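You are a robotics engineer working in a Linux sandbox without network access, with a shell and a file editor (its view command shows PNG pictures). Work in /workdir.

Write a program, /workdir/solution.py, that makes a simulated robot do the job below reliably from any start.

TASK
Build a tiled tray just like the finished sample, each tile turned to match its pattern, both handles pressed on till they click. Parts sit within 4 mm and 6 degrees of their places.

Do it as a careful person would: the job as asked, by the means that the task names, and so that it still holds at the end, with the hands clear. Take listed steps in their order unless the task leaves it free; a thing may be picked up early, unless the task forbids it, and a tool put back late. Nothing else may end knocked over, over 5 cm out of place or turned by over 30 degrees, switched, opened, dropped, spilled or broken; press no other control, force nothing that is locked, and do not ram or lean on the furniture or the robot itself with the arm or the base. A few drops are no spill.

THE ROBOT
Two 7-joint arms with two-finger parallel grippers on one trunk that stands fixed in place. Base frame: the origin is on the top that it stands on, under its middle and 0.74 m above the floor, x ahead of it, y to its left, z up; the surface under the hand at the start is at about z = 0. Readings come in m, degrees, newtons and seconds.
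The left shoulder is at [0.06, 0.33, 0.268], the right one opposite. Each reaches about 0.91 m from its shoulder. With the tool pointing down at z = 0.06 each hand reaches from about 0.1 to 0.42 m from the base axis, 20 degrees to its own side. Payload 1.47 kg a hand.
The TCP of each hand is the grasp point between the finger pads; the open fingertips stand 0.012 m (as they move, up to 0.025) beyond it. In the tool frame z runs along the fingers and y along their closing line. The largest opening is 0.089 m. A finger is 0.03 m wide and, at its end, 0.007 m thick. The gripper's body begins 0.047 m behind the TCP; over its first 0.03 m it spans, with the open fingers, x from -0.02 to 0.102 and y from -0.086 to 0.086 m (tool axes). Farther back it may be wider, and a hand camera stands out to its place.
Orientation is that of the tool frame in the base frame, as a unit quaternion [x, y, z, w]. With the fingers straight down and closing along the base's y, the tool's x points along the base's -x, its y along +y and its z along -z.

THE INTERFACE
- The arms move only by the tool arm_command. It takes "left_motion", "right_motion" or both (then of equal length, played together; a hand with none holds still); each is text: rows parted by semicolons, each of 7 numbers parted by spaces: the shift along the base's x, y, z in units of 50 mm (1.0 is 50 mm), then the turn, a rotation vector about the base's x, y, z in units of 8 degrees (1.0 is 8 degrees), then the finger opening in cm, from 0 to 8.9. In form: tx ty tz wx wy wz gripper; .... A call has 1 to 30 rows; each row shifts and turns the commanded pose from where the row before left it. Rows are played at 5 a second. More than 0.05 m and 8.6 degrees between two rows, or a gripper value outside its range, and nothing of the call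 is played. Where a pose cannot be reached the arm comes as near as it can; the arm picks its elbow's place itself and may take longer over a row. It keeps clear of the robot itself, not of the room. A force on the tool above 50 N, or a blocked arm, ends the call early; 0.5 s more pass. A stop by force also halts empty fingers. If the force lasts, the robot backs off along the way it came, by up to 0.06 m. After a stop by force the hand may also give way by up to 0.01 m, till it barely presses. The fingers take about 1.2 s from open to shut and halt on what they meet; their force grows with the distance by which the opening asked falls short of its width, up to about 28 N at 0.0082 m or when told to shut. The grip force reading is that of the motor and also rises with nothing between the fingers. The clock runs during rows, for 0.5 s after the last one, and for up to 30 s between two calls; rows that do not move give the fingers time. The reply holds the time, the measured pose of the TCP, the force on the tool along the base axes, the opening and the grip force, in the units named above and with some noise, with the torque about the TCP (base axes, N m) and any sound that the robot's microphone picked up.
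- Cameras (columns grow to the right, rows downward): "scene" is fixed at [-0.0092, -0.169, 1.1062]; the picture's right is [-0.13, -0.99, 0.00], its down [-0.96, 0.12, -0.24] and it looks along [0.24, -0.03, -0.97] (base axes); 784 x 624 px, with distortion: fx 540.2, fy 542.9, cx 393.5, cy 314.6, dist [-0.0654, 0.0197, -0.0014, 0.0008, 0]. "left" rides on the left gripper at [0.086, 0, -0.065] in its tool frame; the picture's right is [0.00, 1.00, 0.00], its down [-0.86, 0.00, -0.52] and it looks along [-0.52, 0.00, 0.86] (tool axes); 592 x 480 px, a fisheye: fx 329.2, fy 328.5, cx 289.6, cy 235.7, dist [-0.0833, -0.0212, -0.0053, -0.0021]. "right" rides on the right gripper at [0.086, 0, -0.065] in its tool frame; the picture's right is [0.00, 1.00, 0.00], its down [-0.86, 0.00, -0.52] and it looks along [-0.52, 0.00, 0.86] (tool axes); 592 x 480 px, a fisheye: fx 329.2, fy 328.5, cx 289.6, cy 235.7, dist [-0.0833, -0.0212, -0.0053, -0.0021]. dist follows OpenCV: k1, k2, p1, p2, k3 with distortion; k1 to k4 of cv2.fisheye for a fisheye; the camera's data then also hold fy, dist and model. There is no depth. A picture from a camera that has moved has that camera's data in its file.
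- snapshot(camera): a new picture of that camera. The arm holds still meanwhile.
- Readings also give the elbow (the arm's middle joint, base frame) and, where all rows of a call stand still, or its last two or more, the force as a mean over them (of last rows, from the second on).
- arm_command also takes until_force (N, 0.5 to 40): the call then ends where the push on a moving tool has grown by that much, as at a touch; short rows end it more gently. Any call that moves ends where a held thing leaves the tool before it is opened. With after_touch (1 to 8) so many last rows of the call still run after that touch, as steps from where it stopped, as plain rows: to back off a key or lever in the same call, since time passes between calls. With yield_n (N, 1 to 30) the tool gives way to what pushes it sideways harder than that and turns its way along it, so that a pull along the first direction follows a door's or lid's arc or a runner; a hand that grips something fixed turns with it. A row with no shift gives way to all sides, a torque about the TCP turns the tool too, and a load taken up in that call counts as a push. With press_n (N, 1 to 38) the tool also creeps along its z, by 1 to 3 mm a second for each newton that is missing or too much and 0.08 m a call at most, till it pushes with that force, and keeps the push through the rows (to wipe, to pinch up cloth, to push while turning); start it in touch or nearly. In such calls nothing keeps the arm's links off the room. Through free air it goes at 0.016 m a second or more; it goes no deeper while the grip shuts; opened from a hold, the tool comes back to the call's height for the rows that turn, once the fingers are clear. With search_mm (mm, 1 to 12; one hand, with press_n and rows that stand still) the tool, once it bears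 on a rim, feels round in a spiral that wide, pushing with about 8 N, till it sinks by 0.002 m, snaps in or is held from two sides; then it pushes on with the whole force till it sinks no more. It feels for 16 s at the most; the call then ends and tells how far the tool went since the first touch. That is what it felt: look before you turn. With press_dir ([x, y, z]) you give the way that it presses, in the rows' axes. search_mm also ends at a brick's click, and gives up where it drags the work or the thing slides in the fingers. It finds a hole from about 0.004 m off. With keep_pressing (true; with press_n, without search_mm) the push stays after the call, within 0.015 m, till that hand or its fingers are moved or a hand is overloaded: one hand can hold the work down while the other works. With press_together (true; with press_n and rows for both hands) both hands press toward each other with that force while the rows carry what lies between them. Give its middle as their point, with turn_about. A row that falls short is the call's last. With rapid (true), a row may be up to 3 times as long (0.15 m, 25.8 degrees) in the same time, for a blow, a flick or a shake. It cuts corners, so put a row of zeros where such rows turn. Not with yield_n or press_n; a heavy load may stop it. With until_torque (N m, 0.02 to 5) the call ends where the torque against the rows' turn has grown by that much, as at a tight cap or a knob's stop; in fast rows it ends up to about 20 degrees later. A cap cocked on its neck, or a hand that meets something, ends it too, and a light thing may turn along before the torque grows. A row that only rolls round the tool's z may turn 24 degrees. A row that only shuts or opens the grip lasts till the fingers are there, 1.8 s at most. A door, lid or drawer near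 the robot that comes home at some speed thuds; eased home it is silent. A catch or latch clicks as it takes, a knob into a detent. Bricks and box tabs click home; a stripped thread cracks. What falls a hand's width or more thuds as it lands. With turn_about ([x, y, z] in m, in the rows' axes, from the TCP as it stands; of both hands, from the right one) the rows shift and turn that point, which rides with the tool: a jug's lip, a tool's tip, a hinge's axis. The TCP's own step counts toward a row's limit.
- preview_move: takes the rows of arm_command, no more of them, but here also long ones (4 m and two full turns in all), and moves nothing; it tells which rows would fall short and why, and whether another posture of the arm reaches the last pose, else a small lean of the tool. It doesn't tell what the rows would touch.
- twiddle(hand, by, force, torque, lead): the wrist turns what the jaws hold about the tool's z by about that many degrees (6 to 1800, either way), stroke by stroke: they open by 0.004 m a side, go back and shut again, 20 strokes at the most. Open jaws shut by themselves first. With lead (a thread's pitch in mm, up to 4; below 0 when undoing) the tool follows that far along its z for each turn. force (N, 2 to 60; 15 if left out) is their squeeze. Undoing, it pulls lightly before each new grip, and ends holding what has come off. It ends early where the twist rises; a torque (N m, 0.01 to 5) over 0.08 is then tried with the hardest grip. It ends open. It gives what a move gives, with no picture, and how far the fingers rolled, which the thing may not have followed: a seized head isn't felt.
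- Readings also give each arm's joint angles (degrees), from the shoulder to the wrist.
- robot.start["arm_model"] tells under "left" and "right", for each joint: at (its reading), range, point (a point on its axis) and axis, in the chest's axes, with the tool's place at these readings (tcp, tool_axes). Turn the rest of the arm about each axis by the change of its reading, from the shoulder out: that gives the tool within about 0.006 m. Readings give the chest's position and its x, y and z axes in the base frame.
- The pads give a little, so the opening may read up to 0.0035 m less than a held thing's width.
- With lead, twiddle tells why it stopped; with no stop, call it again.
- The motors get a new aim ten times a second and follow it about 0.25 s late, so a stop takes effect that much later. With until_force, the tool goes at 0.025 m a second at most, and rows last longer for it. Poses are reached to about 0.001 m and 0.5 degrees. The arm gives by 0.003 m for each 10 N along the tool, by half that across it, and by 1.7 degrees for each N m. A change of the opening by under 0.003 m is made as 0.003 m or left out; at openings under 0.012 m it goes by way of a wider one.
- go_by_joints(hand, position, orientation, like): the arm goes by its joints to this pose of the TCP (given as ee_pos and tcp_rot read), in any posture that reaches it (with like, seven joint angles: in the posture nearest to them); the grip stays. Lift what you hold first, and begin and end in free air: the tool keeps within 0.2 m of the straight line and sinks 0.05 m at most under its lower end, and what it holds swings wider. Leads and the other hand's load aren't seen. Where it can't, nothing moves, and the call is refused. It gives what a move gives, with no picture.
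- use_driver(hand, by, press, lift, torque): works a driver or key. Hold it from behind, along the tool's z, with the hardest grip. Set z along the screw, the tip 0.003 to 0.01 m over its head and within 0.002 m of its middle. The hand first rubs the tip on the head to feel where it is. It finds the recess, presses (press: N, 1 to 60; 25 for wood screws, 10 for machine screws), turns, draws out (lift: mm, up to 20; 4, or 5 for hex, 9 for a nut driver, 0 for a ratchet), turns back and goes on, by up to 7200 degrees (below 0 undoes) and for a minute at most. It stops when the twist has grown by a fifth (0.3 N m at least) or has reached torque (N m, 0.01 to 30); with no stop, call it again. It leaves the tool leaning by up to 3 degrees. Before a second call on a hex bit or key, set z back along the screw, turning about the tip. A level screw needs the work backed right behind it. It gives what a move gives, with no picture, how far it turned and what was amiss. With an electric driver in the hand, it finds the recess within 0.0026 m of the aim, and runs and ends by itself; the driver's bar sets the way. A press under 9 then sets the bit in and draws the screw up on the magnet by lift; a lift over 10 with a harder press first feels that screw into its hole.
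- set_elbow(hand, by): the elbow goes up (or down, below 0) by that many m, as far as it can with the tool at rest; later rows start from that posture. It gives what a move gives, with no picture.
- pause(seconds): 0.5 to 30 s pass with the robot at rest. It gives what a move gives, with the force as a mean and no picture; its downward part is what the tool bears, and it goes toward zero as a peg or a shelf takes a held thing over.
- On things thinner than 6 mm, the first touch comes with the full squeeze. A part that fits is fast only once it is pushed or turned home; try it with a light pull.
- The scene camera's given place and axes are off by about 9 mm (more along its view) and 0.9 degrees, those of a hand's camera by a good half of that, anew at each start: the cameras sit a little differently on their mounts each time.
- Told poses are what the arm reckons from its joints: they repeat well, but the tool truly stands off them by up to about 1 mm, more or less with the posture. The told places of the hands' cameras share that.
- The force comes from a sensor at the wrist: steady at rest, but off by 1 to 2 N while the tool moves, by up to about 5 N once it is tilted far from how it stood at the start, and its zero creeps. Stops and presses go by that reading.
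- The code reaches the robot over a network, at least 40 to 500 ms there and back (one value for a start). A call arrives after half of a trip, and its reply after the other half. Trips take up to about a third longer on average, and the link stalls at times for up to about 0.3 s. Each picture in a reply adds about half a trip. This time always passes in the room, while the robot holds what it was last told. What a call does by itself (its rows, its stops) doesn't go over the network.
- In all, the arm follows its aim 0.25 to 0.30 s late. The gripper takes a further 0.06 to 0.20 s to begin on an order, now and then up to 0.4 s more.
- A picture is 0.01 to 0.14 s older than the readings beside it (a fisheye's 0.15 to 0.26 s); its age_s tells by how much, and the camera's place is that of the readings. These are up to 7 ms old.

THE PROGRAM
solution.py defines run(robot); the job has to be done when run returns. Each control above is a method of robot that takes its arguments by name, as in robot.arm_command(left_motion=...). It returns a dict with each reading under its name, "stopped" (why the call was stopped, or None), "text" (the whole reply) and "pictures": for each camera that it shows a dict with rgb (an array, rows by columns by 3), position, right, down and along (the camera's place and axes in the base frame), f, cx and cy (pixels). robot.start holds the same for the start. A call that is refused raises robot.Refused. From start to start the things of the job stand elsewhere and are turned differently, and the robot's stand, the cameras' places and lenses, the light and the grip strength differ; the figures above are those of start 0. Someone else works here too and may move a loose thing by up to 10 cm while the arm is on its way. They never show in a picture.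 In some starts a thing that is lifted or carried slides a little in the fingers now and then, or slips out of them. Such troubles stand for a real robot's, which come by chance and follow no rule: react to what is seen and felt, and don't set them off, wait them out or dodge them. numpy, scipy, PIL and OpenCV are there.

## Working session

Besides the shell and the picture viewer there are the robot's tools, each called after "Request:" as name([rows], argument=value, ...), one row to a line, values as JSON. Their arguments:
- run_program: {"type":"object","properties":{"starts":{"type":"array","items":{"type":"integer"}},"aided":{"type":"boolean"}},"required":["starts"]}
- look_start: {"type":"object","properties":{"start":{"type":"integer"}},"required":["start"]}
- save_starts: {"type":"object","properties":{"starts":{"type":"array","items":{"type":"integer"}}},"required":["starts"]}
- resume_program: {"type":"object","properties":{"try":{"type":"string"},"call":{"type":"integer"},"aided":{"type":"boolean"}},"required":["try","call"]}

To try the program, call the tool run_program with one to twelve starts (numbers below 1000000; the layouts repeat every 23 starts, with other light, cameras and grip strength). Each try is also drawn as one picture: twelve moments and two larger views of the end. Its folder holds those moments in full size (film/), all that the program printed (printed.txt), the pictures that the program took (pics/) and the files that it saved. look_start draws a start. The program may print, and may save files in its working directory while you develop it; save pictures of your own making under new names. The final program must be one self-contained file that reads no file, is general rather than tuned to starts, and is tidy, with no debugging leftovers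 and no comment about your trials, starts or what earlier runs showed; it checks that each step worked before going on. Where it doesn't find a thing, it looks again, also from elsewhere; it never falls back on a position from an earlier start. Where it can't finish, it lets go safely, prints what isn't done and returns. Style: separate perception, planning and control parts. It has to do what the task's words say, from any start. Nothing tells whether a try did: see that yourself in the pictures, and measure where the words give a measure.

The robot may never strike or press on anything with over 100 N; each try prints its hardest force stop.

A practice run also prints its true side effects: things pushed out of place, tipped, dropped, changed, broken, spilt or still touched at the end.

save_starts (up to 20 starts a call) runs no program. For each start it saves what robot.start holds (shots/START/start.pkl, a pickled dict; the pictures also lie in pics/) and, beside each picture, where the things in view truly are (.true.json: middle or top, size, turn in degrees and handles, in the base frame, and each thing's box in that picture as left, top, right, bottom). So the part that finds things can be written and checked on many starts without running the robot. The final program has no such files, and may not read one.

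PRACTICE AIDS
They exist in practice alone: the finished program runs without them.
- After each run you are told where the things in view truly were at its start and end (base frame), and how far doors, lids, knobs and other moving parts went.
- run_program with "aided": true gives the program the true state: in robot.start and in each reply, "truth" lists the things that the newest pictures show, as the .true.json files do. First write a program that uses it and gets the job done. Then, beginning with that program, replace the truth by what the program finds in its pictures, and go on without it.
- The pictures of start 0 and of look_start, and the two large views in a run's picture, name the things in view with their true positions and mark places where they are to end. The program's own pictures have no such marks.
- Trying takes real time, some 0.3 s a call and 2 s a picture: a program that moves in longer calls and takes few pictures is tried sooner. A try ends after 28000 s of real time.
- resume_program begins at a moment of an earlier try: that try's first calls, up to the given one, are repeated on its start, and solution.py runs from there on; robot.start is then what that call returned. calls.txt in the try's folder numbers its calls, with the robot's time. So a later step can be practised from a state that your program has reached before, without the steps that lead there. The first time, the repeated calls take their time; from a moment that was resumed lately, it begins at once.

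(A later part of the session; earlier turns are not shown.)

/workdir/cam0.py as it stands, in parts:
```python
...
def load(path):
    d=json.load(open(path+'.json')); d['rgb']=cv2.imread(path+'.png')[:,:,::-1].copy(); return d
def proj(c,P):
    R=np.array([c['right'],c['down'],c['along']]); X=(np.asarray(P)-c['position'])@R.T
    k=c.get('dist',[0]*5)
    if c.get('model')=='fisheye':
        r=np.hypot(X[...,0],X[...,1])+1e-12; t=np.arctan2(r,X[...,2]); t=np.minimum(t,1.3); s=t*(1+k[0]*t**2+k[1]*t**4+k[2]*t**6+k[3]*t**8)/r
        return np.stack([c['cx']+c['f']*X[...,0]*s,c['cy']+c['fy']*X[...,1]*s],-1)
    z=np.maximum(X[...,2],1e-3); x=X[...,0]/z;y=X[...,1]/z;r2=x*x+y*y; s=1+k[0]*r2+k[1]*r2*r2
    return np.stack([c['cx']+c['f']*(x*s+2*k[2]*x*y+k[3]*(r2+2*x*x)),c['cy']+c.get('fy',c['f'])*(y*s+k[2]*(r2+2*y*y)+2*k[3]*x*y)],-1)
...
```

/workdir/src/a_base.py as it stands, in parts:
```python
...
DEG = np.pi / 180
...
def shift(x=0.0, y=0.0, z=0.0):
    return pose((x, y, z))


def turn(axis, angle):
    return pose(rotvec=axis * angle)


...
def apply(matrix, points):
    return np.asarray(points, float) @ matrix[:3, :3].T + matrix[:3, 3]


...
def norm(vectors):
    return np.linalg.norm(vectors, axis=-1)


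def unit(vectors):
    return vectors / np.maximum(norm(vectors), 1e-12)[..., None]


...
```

View /workdir/view/m2.jpg

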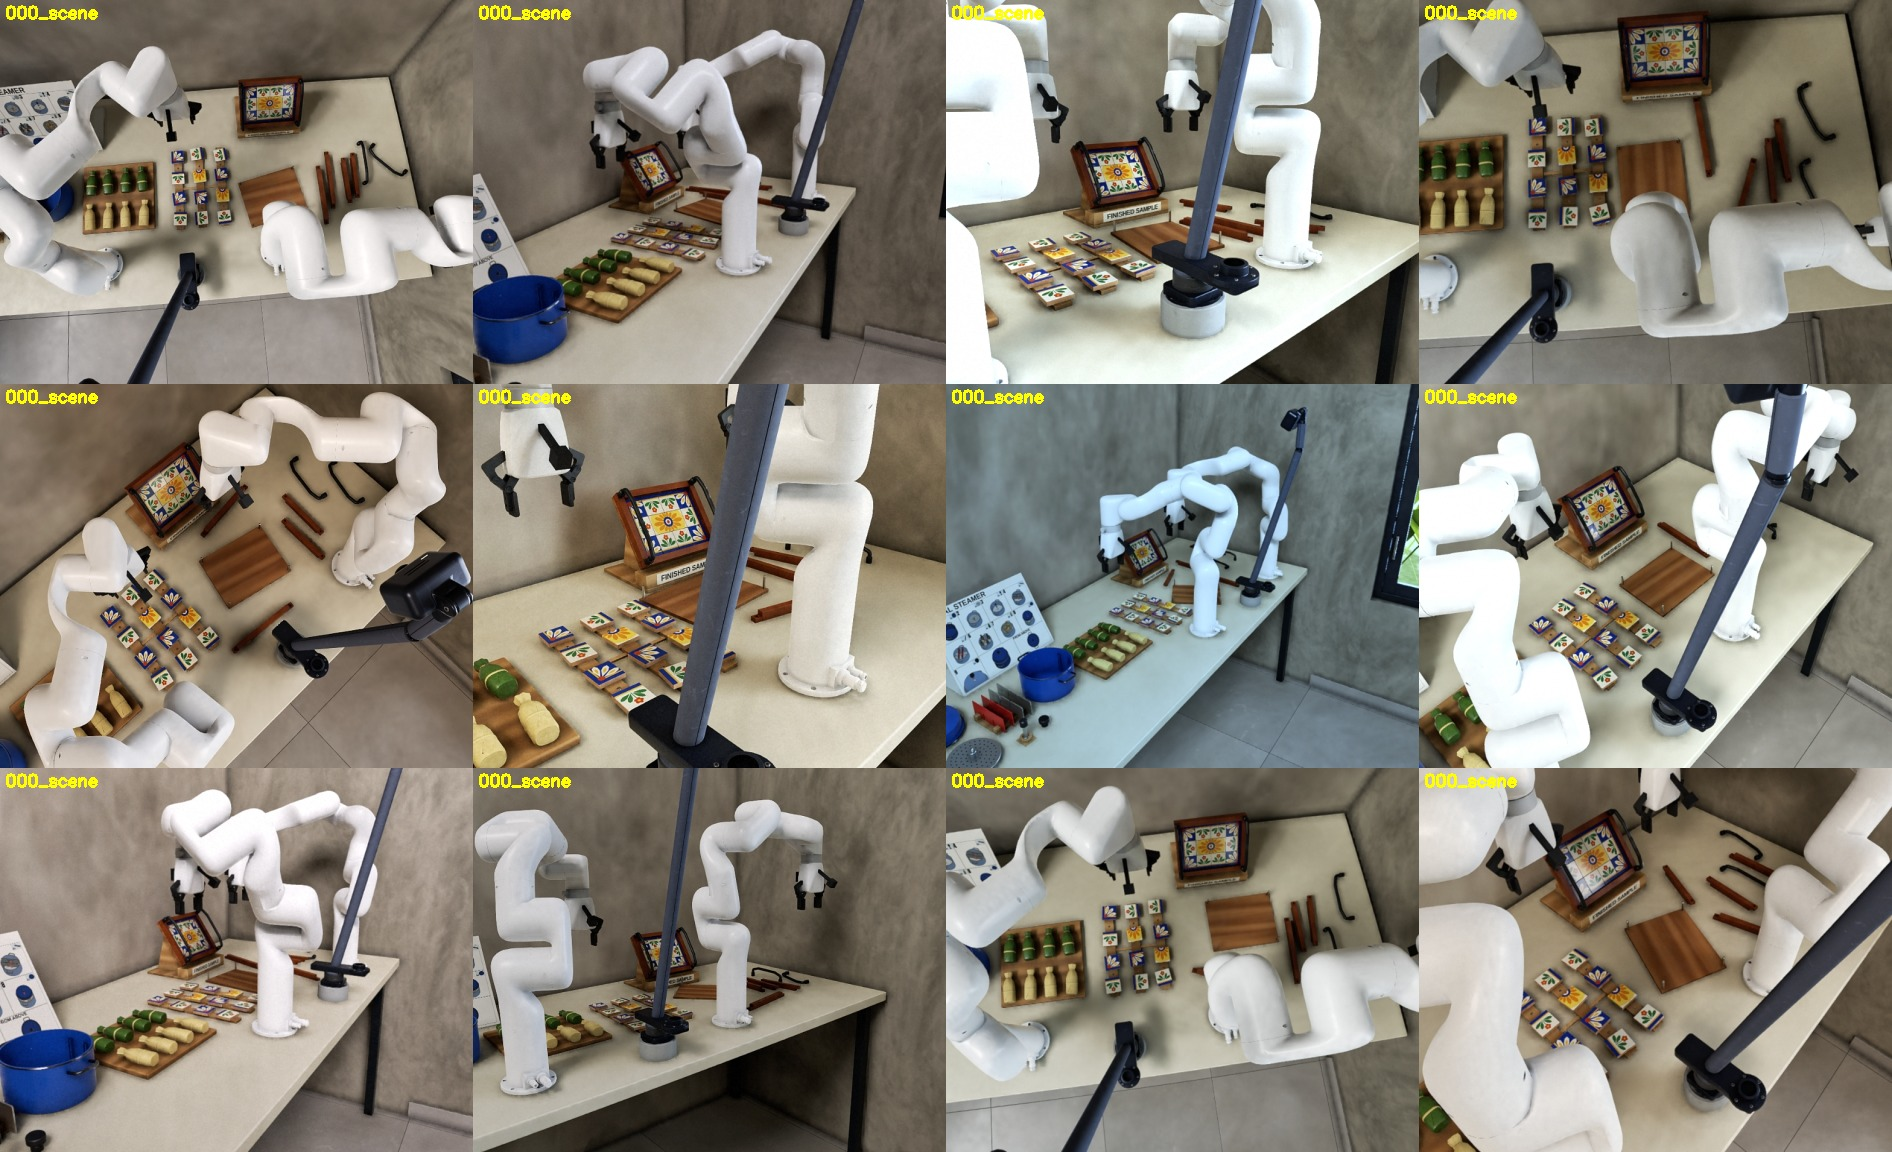

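```bash
cd /workdir && cat > k0.py <<'E'
exec(open('/workdir/src/a_base.py').read())
import pickle
np.set_printoptions(precision=4,suppress=True,linewidth=160)
for s in (0,7):
  S=pickle.load(open(f'shots/{s}/start.pkl','rb'))
  for h in ('left','right'):
    m=S['arm_model'][h]; T=np.eye(4); print(s,h)
    q0=np.array([0,0,0,180,0,0,0])*DEG
    for i in range(7):
        a=unit(np.array(m['axis'][i])); p=np.array(m['point'][i])+[0,0,.268]
        print(i+1,T[:3,:3]@a,apply(T,p))
        T=T@shift(*p)@turn(a,q0[i]-m['at'][i]*DEG)@shift(*-p)
    print(apply(T,np.array(m['tcp'])+[0,0,.268]),T[:3,:3]@np.array(m['tool_axes']).T)
E
python k0.py; python - <<'E'
import cv2,numpy as np
ims=[cv2.imread(f'/workdir/shots/{s}/pics/000_scene.png') for s in (8,16,19,21)]
print([i.shape for i in ims])
cv2.imwrite('/workdir/view/a.jpg',np.vstack([np.hstack(ims[:2]),np.hstack(ims[2:])]))
E
```

```text
0 left
1 [ 0.  0. -1.] [0.06  0.33  0.268]
2 [-0.  1.  0.] [0.06  0.33  0.268]
3 [ 0.0001  0.     -1.    ] [0.0599 0.33   0.5611]
4 [-0.0001  1.      0.    ] [0.1125 0.33   0.561 ]
5 [-0.0002 -0.      1.    ] [0.1901 0.33   0.2186]
6 [-0.0001  1.     -0.0001] [0.1901 0.33   0.2186]
7 [-0.0001  0.      1.    ] [0.266  0.33   0.1215]
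[ 0.2659  0.3301 -0.0283] [[ 1.      0.0001  0.0001]
 [ 0.0001 -1.     -0.    ]
 [ 0.0001  0.     -1.    ]]
0 right
1 [0. 0. 1.] [ 0.06  -0.33   0.268]
2 [-0.0001  1.      0.    ] [ 0.06  -0.33   0.268]
3 [-0.0001  0.      1.    ] [ 0.06  -0.33   0.561]
4 [-0.  1. -0.] [ 0.1125 -0.33    0.561 ]
5 [-0. -0. -1.] [ 0.19   -0.33    0.2185]
6 [-0.  1. -0.] [ 0.19   -0.33    0.2185]
7 [-0. -0. -1.] [ 0.266  -0.33    0.1215]
[ 0.2661 -0.33   -0.0283] [[ 1. -0. -0.]
 [-0. -1. -0.]
 [-0.  0. -1.]]
7 left
1 [ 0.  0. -1.] [0.06  0.33  0.268]
2 [-0.0001  1.      0.    ] [0.06  0.33  0.268]
3 [ 0. -0. -1.] [0.06  0.33  0.561]
4 [-0.0001  1.     -0.0001] [0.1126 0.33   0.561 ]
5 [0.     0.0001 1.    ] [0.1901 0.33   0.2185]
6 [-0.  1. -0.] [0.1901 0.33   0.2185]
7 [0. 0. 1.] [0.2661 0.33   0.1215]
[ 0.2661  0.3299 -0.0283] [[ 1.     -0.0001 -0.    ]
 [-0.0001 -1.     -0.    ]
 [-0.      0.     -1.    ]]
7 right
1 [0. 0. 1.] [ 0.06  -0.33   0.268]
2 [0. 1. 0.] [ 0.06  -0.33   0.268]
3 [0.0001 0.     1.    ] [ 0.06  -0.33   0.561]
4 [0.0001 1.     0.    ] [ 0.1125 -0.33    0.561 ]
5 [-0.  0. -1.] [ 0.19   -0.33    0.2185]
6 [-0.  1.  0.] [ 0.19   -0.33    0.2185]
7 [-0.0001  0.0001 -1.    ] [ 0.2659 -0.33    0.1216]
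[ 0.2659 -0.33   -0.0282] [[ 1.      0.0001 -0.0001]
 [ 0.0001 -1.      0.0001]
 [-0.0001 -0.0001 -1.    ]]
[(624, 784, 3), (624, 784, 3), (624, 784, 3), (624, 784, 3)]
```

View /workdir/view/a.jpg

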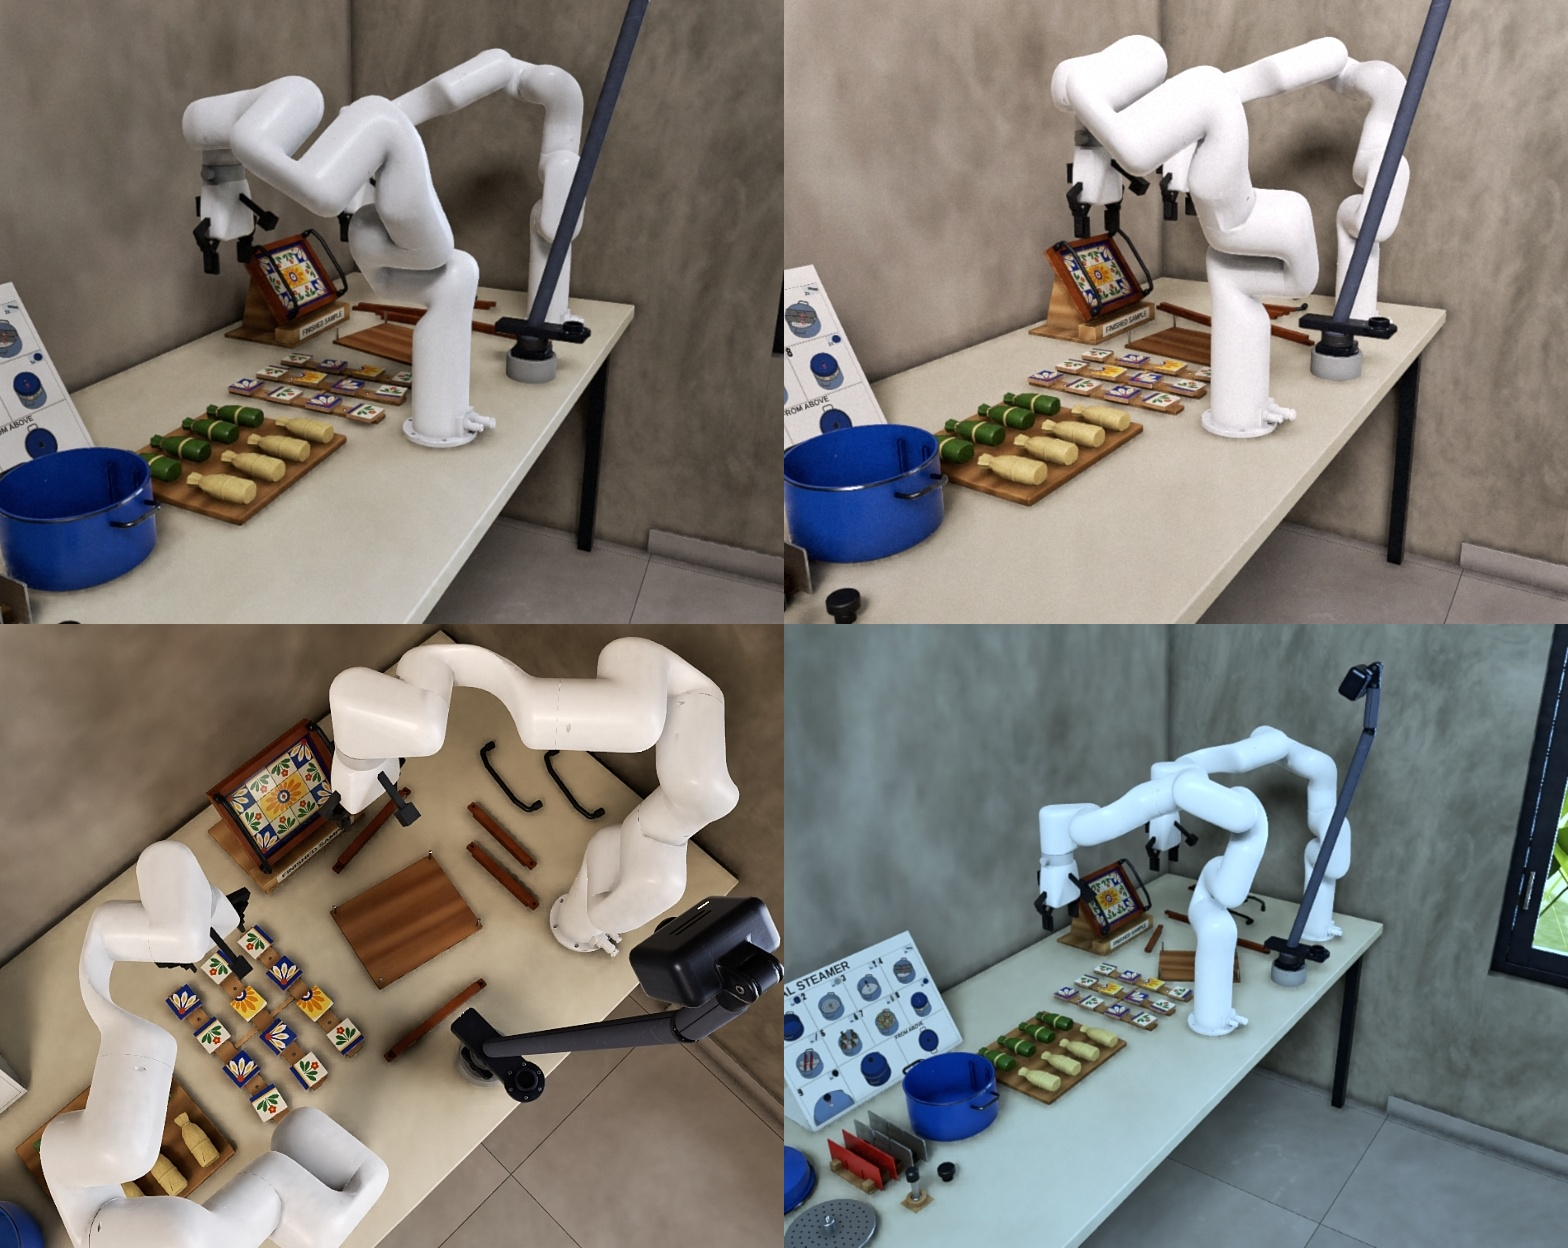

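```bash
cd /workdir && cat > k1.py <<'E'
exec(open('/workdir/src/a_base.py').read())
import pickle,sys
from cam0 import proj
def chain(radius,*pts,step=0.03):
    out=[]
    for a,b in zip(pts,pts[1:]):
        a,b=np.array(a),np.array(b); n=int(norm(b-a)/step)+1
        out+=[(*(a+(b-a)*k/n),radius) for k in range(n)]
    return out+[(*pts[-1],radius)]
LINKS=[chain(.047,(0,0,.03),(0,0,.15)),
 chain(.047,(0,0,.18),(0,0,.268),(0,.05,.268)),
 chain(.047,(0,.085,.268),(0,.08,.35),(0,0,.385),(0,0,.44)),
 chain(.045,(0,0,.47),(.0525,0,.561),(.0525,-.04,.561)),
 chain(.045,(.0525,-.075,.561),(.11,-.07,.53),(.13,0,.49),(.13,0,.41)),
 chain(.04,(.13,0,.37),(.13,0,.33))+chain(.035,(.13,-.04,.29),(.13,-.05,.2185)),
 chain(.04,(.13,0,.2185),(.13,.04,.2185),(.206,0,.2185),(.206,0,.16)),
 chain(.04,(.206,0,.12),(.206,0,.06))]
ims=[]
for s in map(int,sys.argv[1:]):
    S=pickle.load(open(f'shots/{s}/start.pkl','rb')); c=S['pictures']['scene']; im=cv2.resize(c['rgb'][:,:,::-1].copy(),None,fx=1.25,fy=1.25)
    for h in('left','right'):
        sg=-1 if h=='left' else 1; q=np.array(S[h+'_joint angles'])*DEG-np.array([0,0,0,np.pi,0,0,0])
        ax=[Z*sg,Y,Z*sg,Y,-Z*sg,Y,-Z*sg]; pt=np.array([(0,0,.268),(0,0,.268),(0,0,.561),(.0525,0,.561),(.13,0,.2185),(.13,0,.2185),(.206,0,.1215)])
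        T=shift(.06,-.33*sg,0)
        for i,L in enumerate(LINKS):
            if i: T=T@shift(*pt[i-1])@turn(ax[i-1],q[i-1])@shift(*-pt[i-1])
            L=np.array(L); P=apply(T,L[:,:3]); uv=proj(c,P)*1.25; d=(P-c['position'])@c['along']
            m=np.zeros(im.shape[:2],'u1')
            for u,r,dd in zip(uv,L[:,3],d):
                if dd>.1 and abs(u).max()<3000: cv2.circle(m,tuple(map(int,u)),int(r/dd*c['f']*1.25),1,-1)
            cv2.drawContours(im,cv2.findContours(m,0,1)[0],-1,[(0,0,255),(0,160,0),(255,0,0),(0,160,255)][i%4],1)
    ims.append(im)
cv2.imwrite('view/a.jpg',np.vstack([np.hstack(ims[:2]),np.hstack(ims[2:])]))
E
python k1.py 8 16 19 0
```

```text
(no output)
```

View /workdir/view/a.jpg

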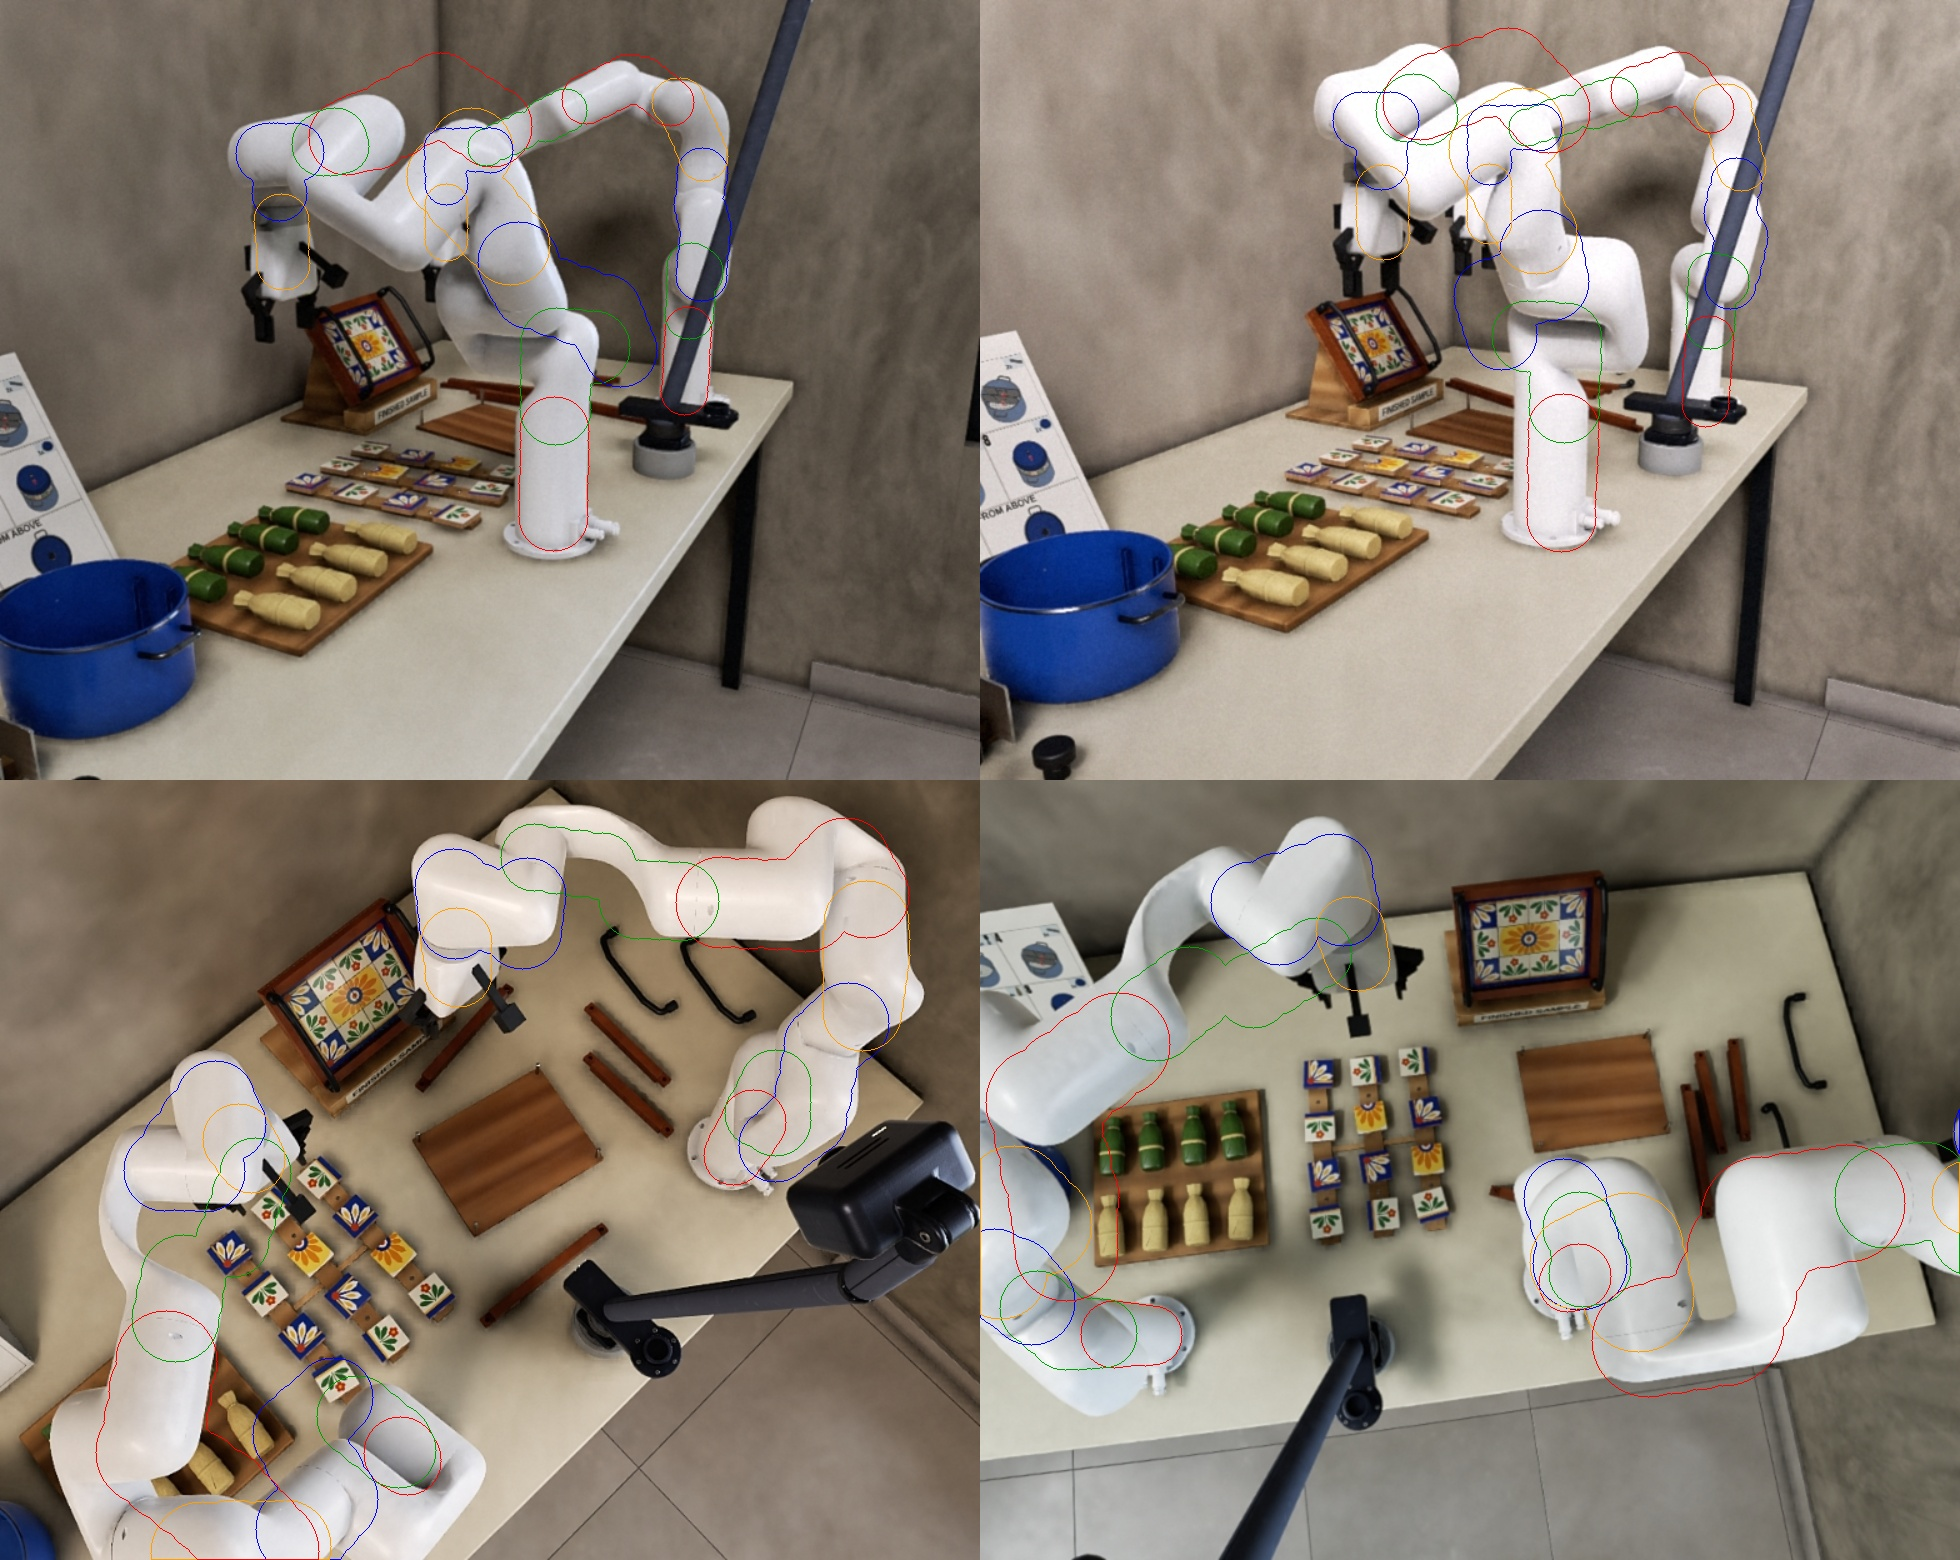

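```bash
cd /workdir && python - <<'E'
s=open('k1.py').read()
a=s.index('LINKS='); b=s.index('ims=[]')
s=s[:a]+'''LINKS=[chain(.047,(0,0,.03),(0,0,.15)),
 chain(.047,(0,0,.18),(0,0,.268),(0,.04,.268)),
 chain(.047,(0,.085,.268),(0,.085,.375),(0,0,.385),(0,0,.44)),
 chain(.045,(0,0,.47),(.0525,0,.561),(.0525,-.04,.561)),
 chain(.045,(.0525,-.08,.561),(.13,-.08,.48),(.13,0,.48),(.13,0,.41)),
 chain(.042,(.13,0,.39),(.13,-.01,.35))+chain(.033,(.13,-.04,.335),(.13,-.075,.29),(.13,-.08,.2185)),
 chain(.043,(.13,-.04,.2185),(.13,.045,.2185),(.206,0,.2185),(.206,0,.245),(.206,0,.16)),
 chain(.04,(.206,0,.12),(.206,0,.06))+chain(.022,(.206,.065,.04),(.206,.065,0.01))+chain(.022,(.206,-.065,.04),(.206,-.065,0.01))+chain(.02,(.25,0,.08),(.295,0,.045))]
MAST=chain(.045,(0,0,.03),(0,0,.06))+chain(.035,(.05,0,.095),(-.01,0,.095),(-.03,-.03,.095))+chain(.02,(0,0,.1),(-.03,0,.8))
'''+s[b:]
s=s.replace("L=np.array(L); P","L=np.array(L)*[1,sg,1,1]; P").replace("for i,L in enumerate(LINKS):\n            if i:","for i,L in enumerate(LINKS+[MAST]):\n            if i==8: T=np.eye(4); sg=1\n            elif i:")
open('k1.py','w').write(s)
E
python k1.py 8 14 19 22
```

```text
(no output)
```

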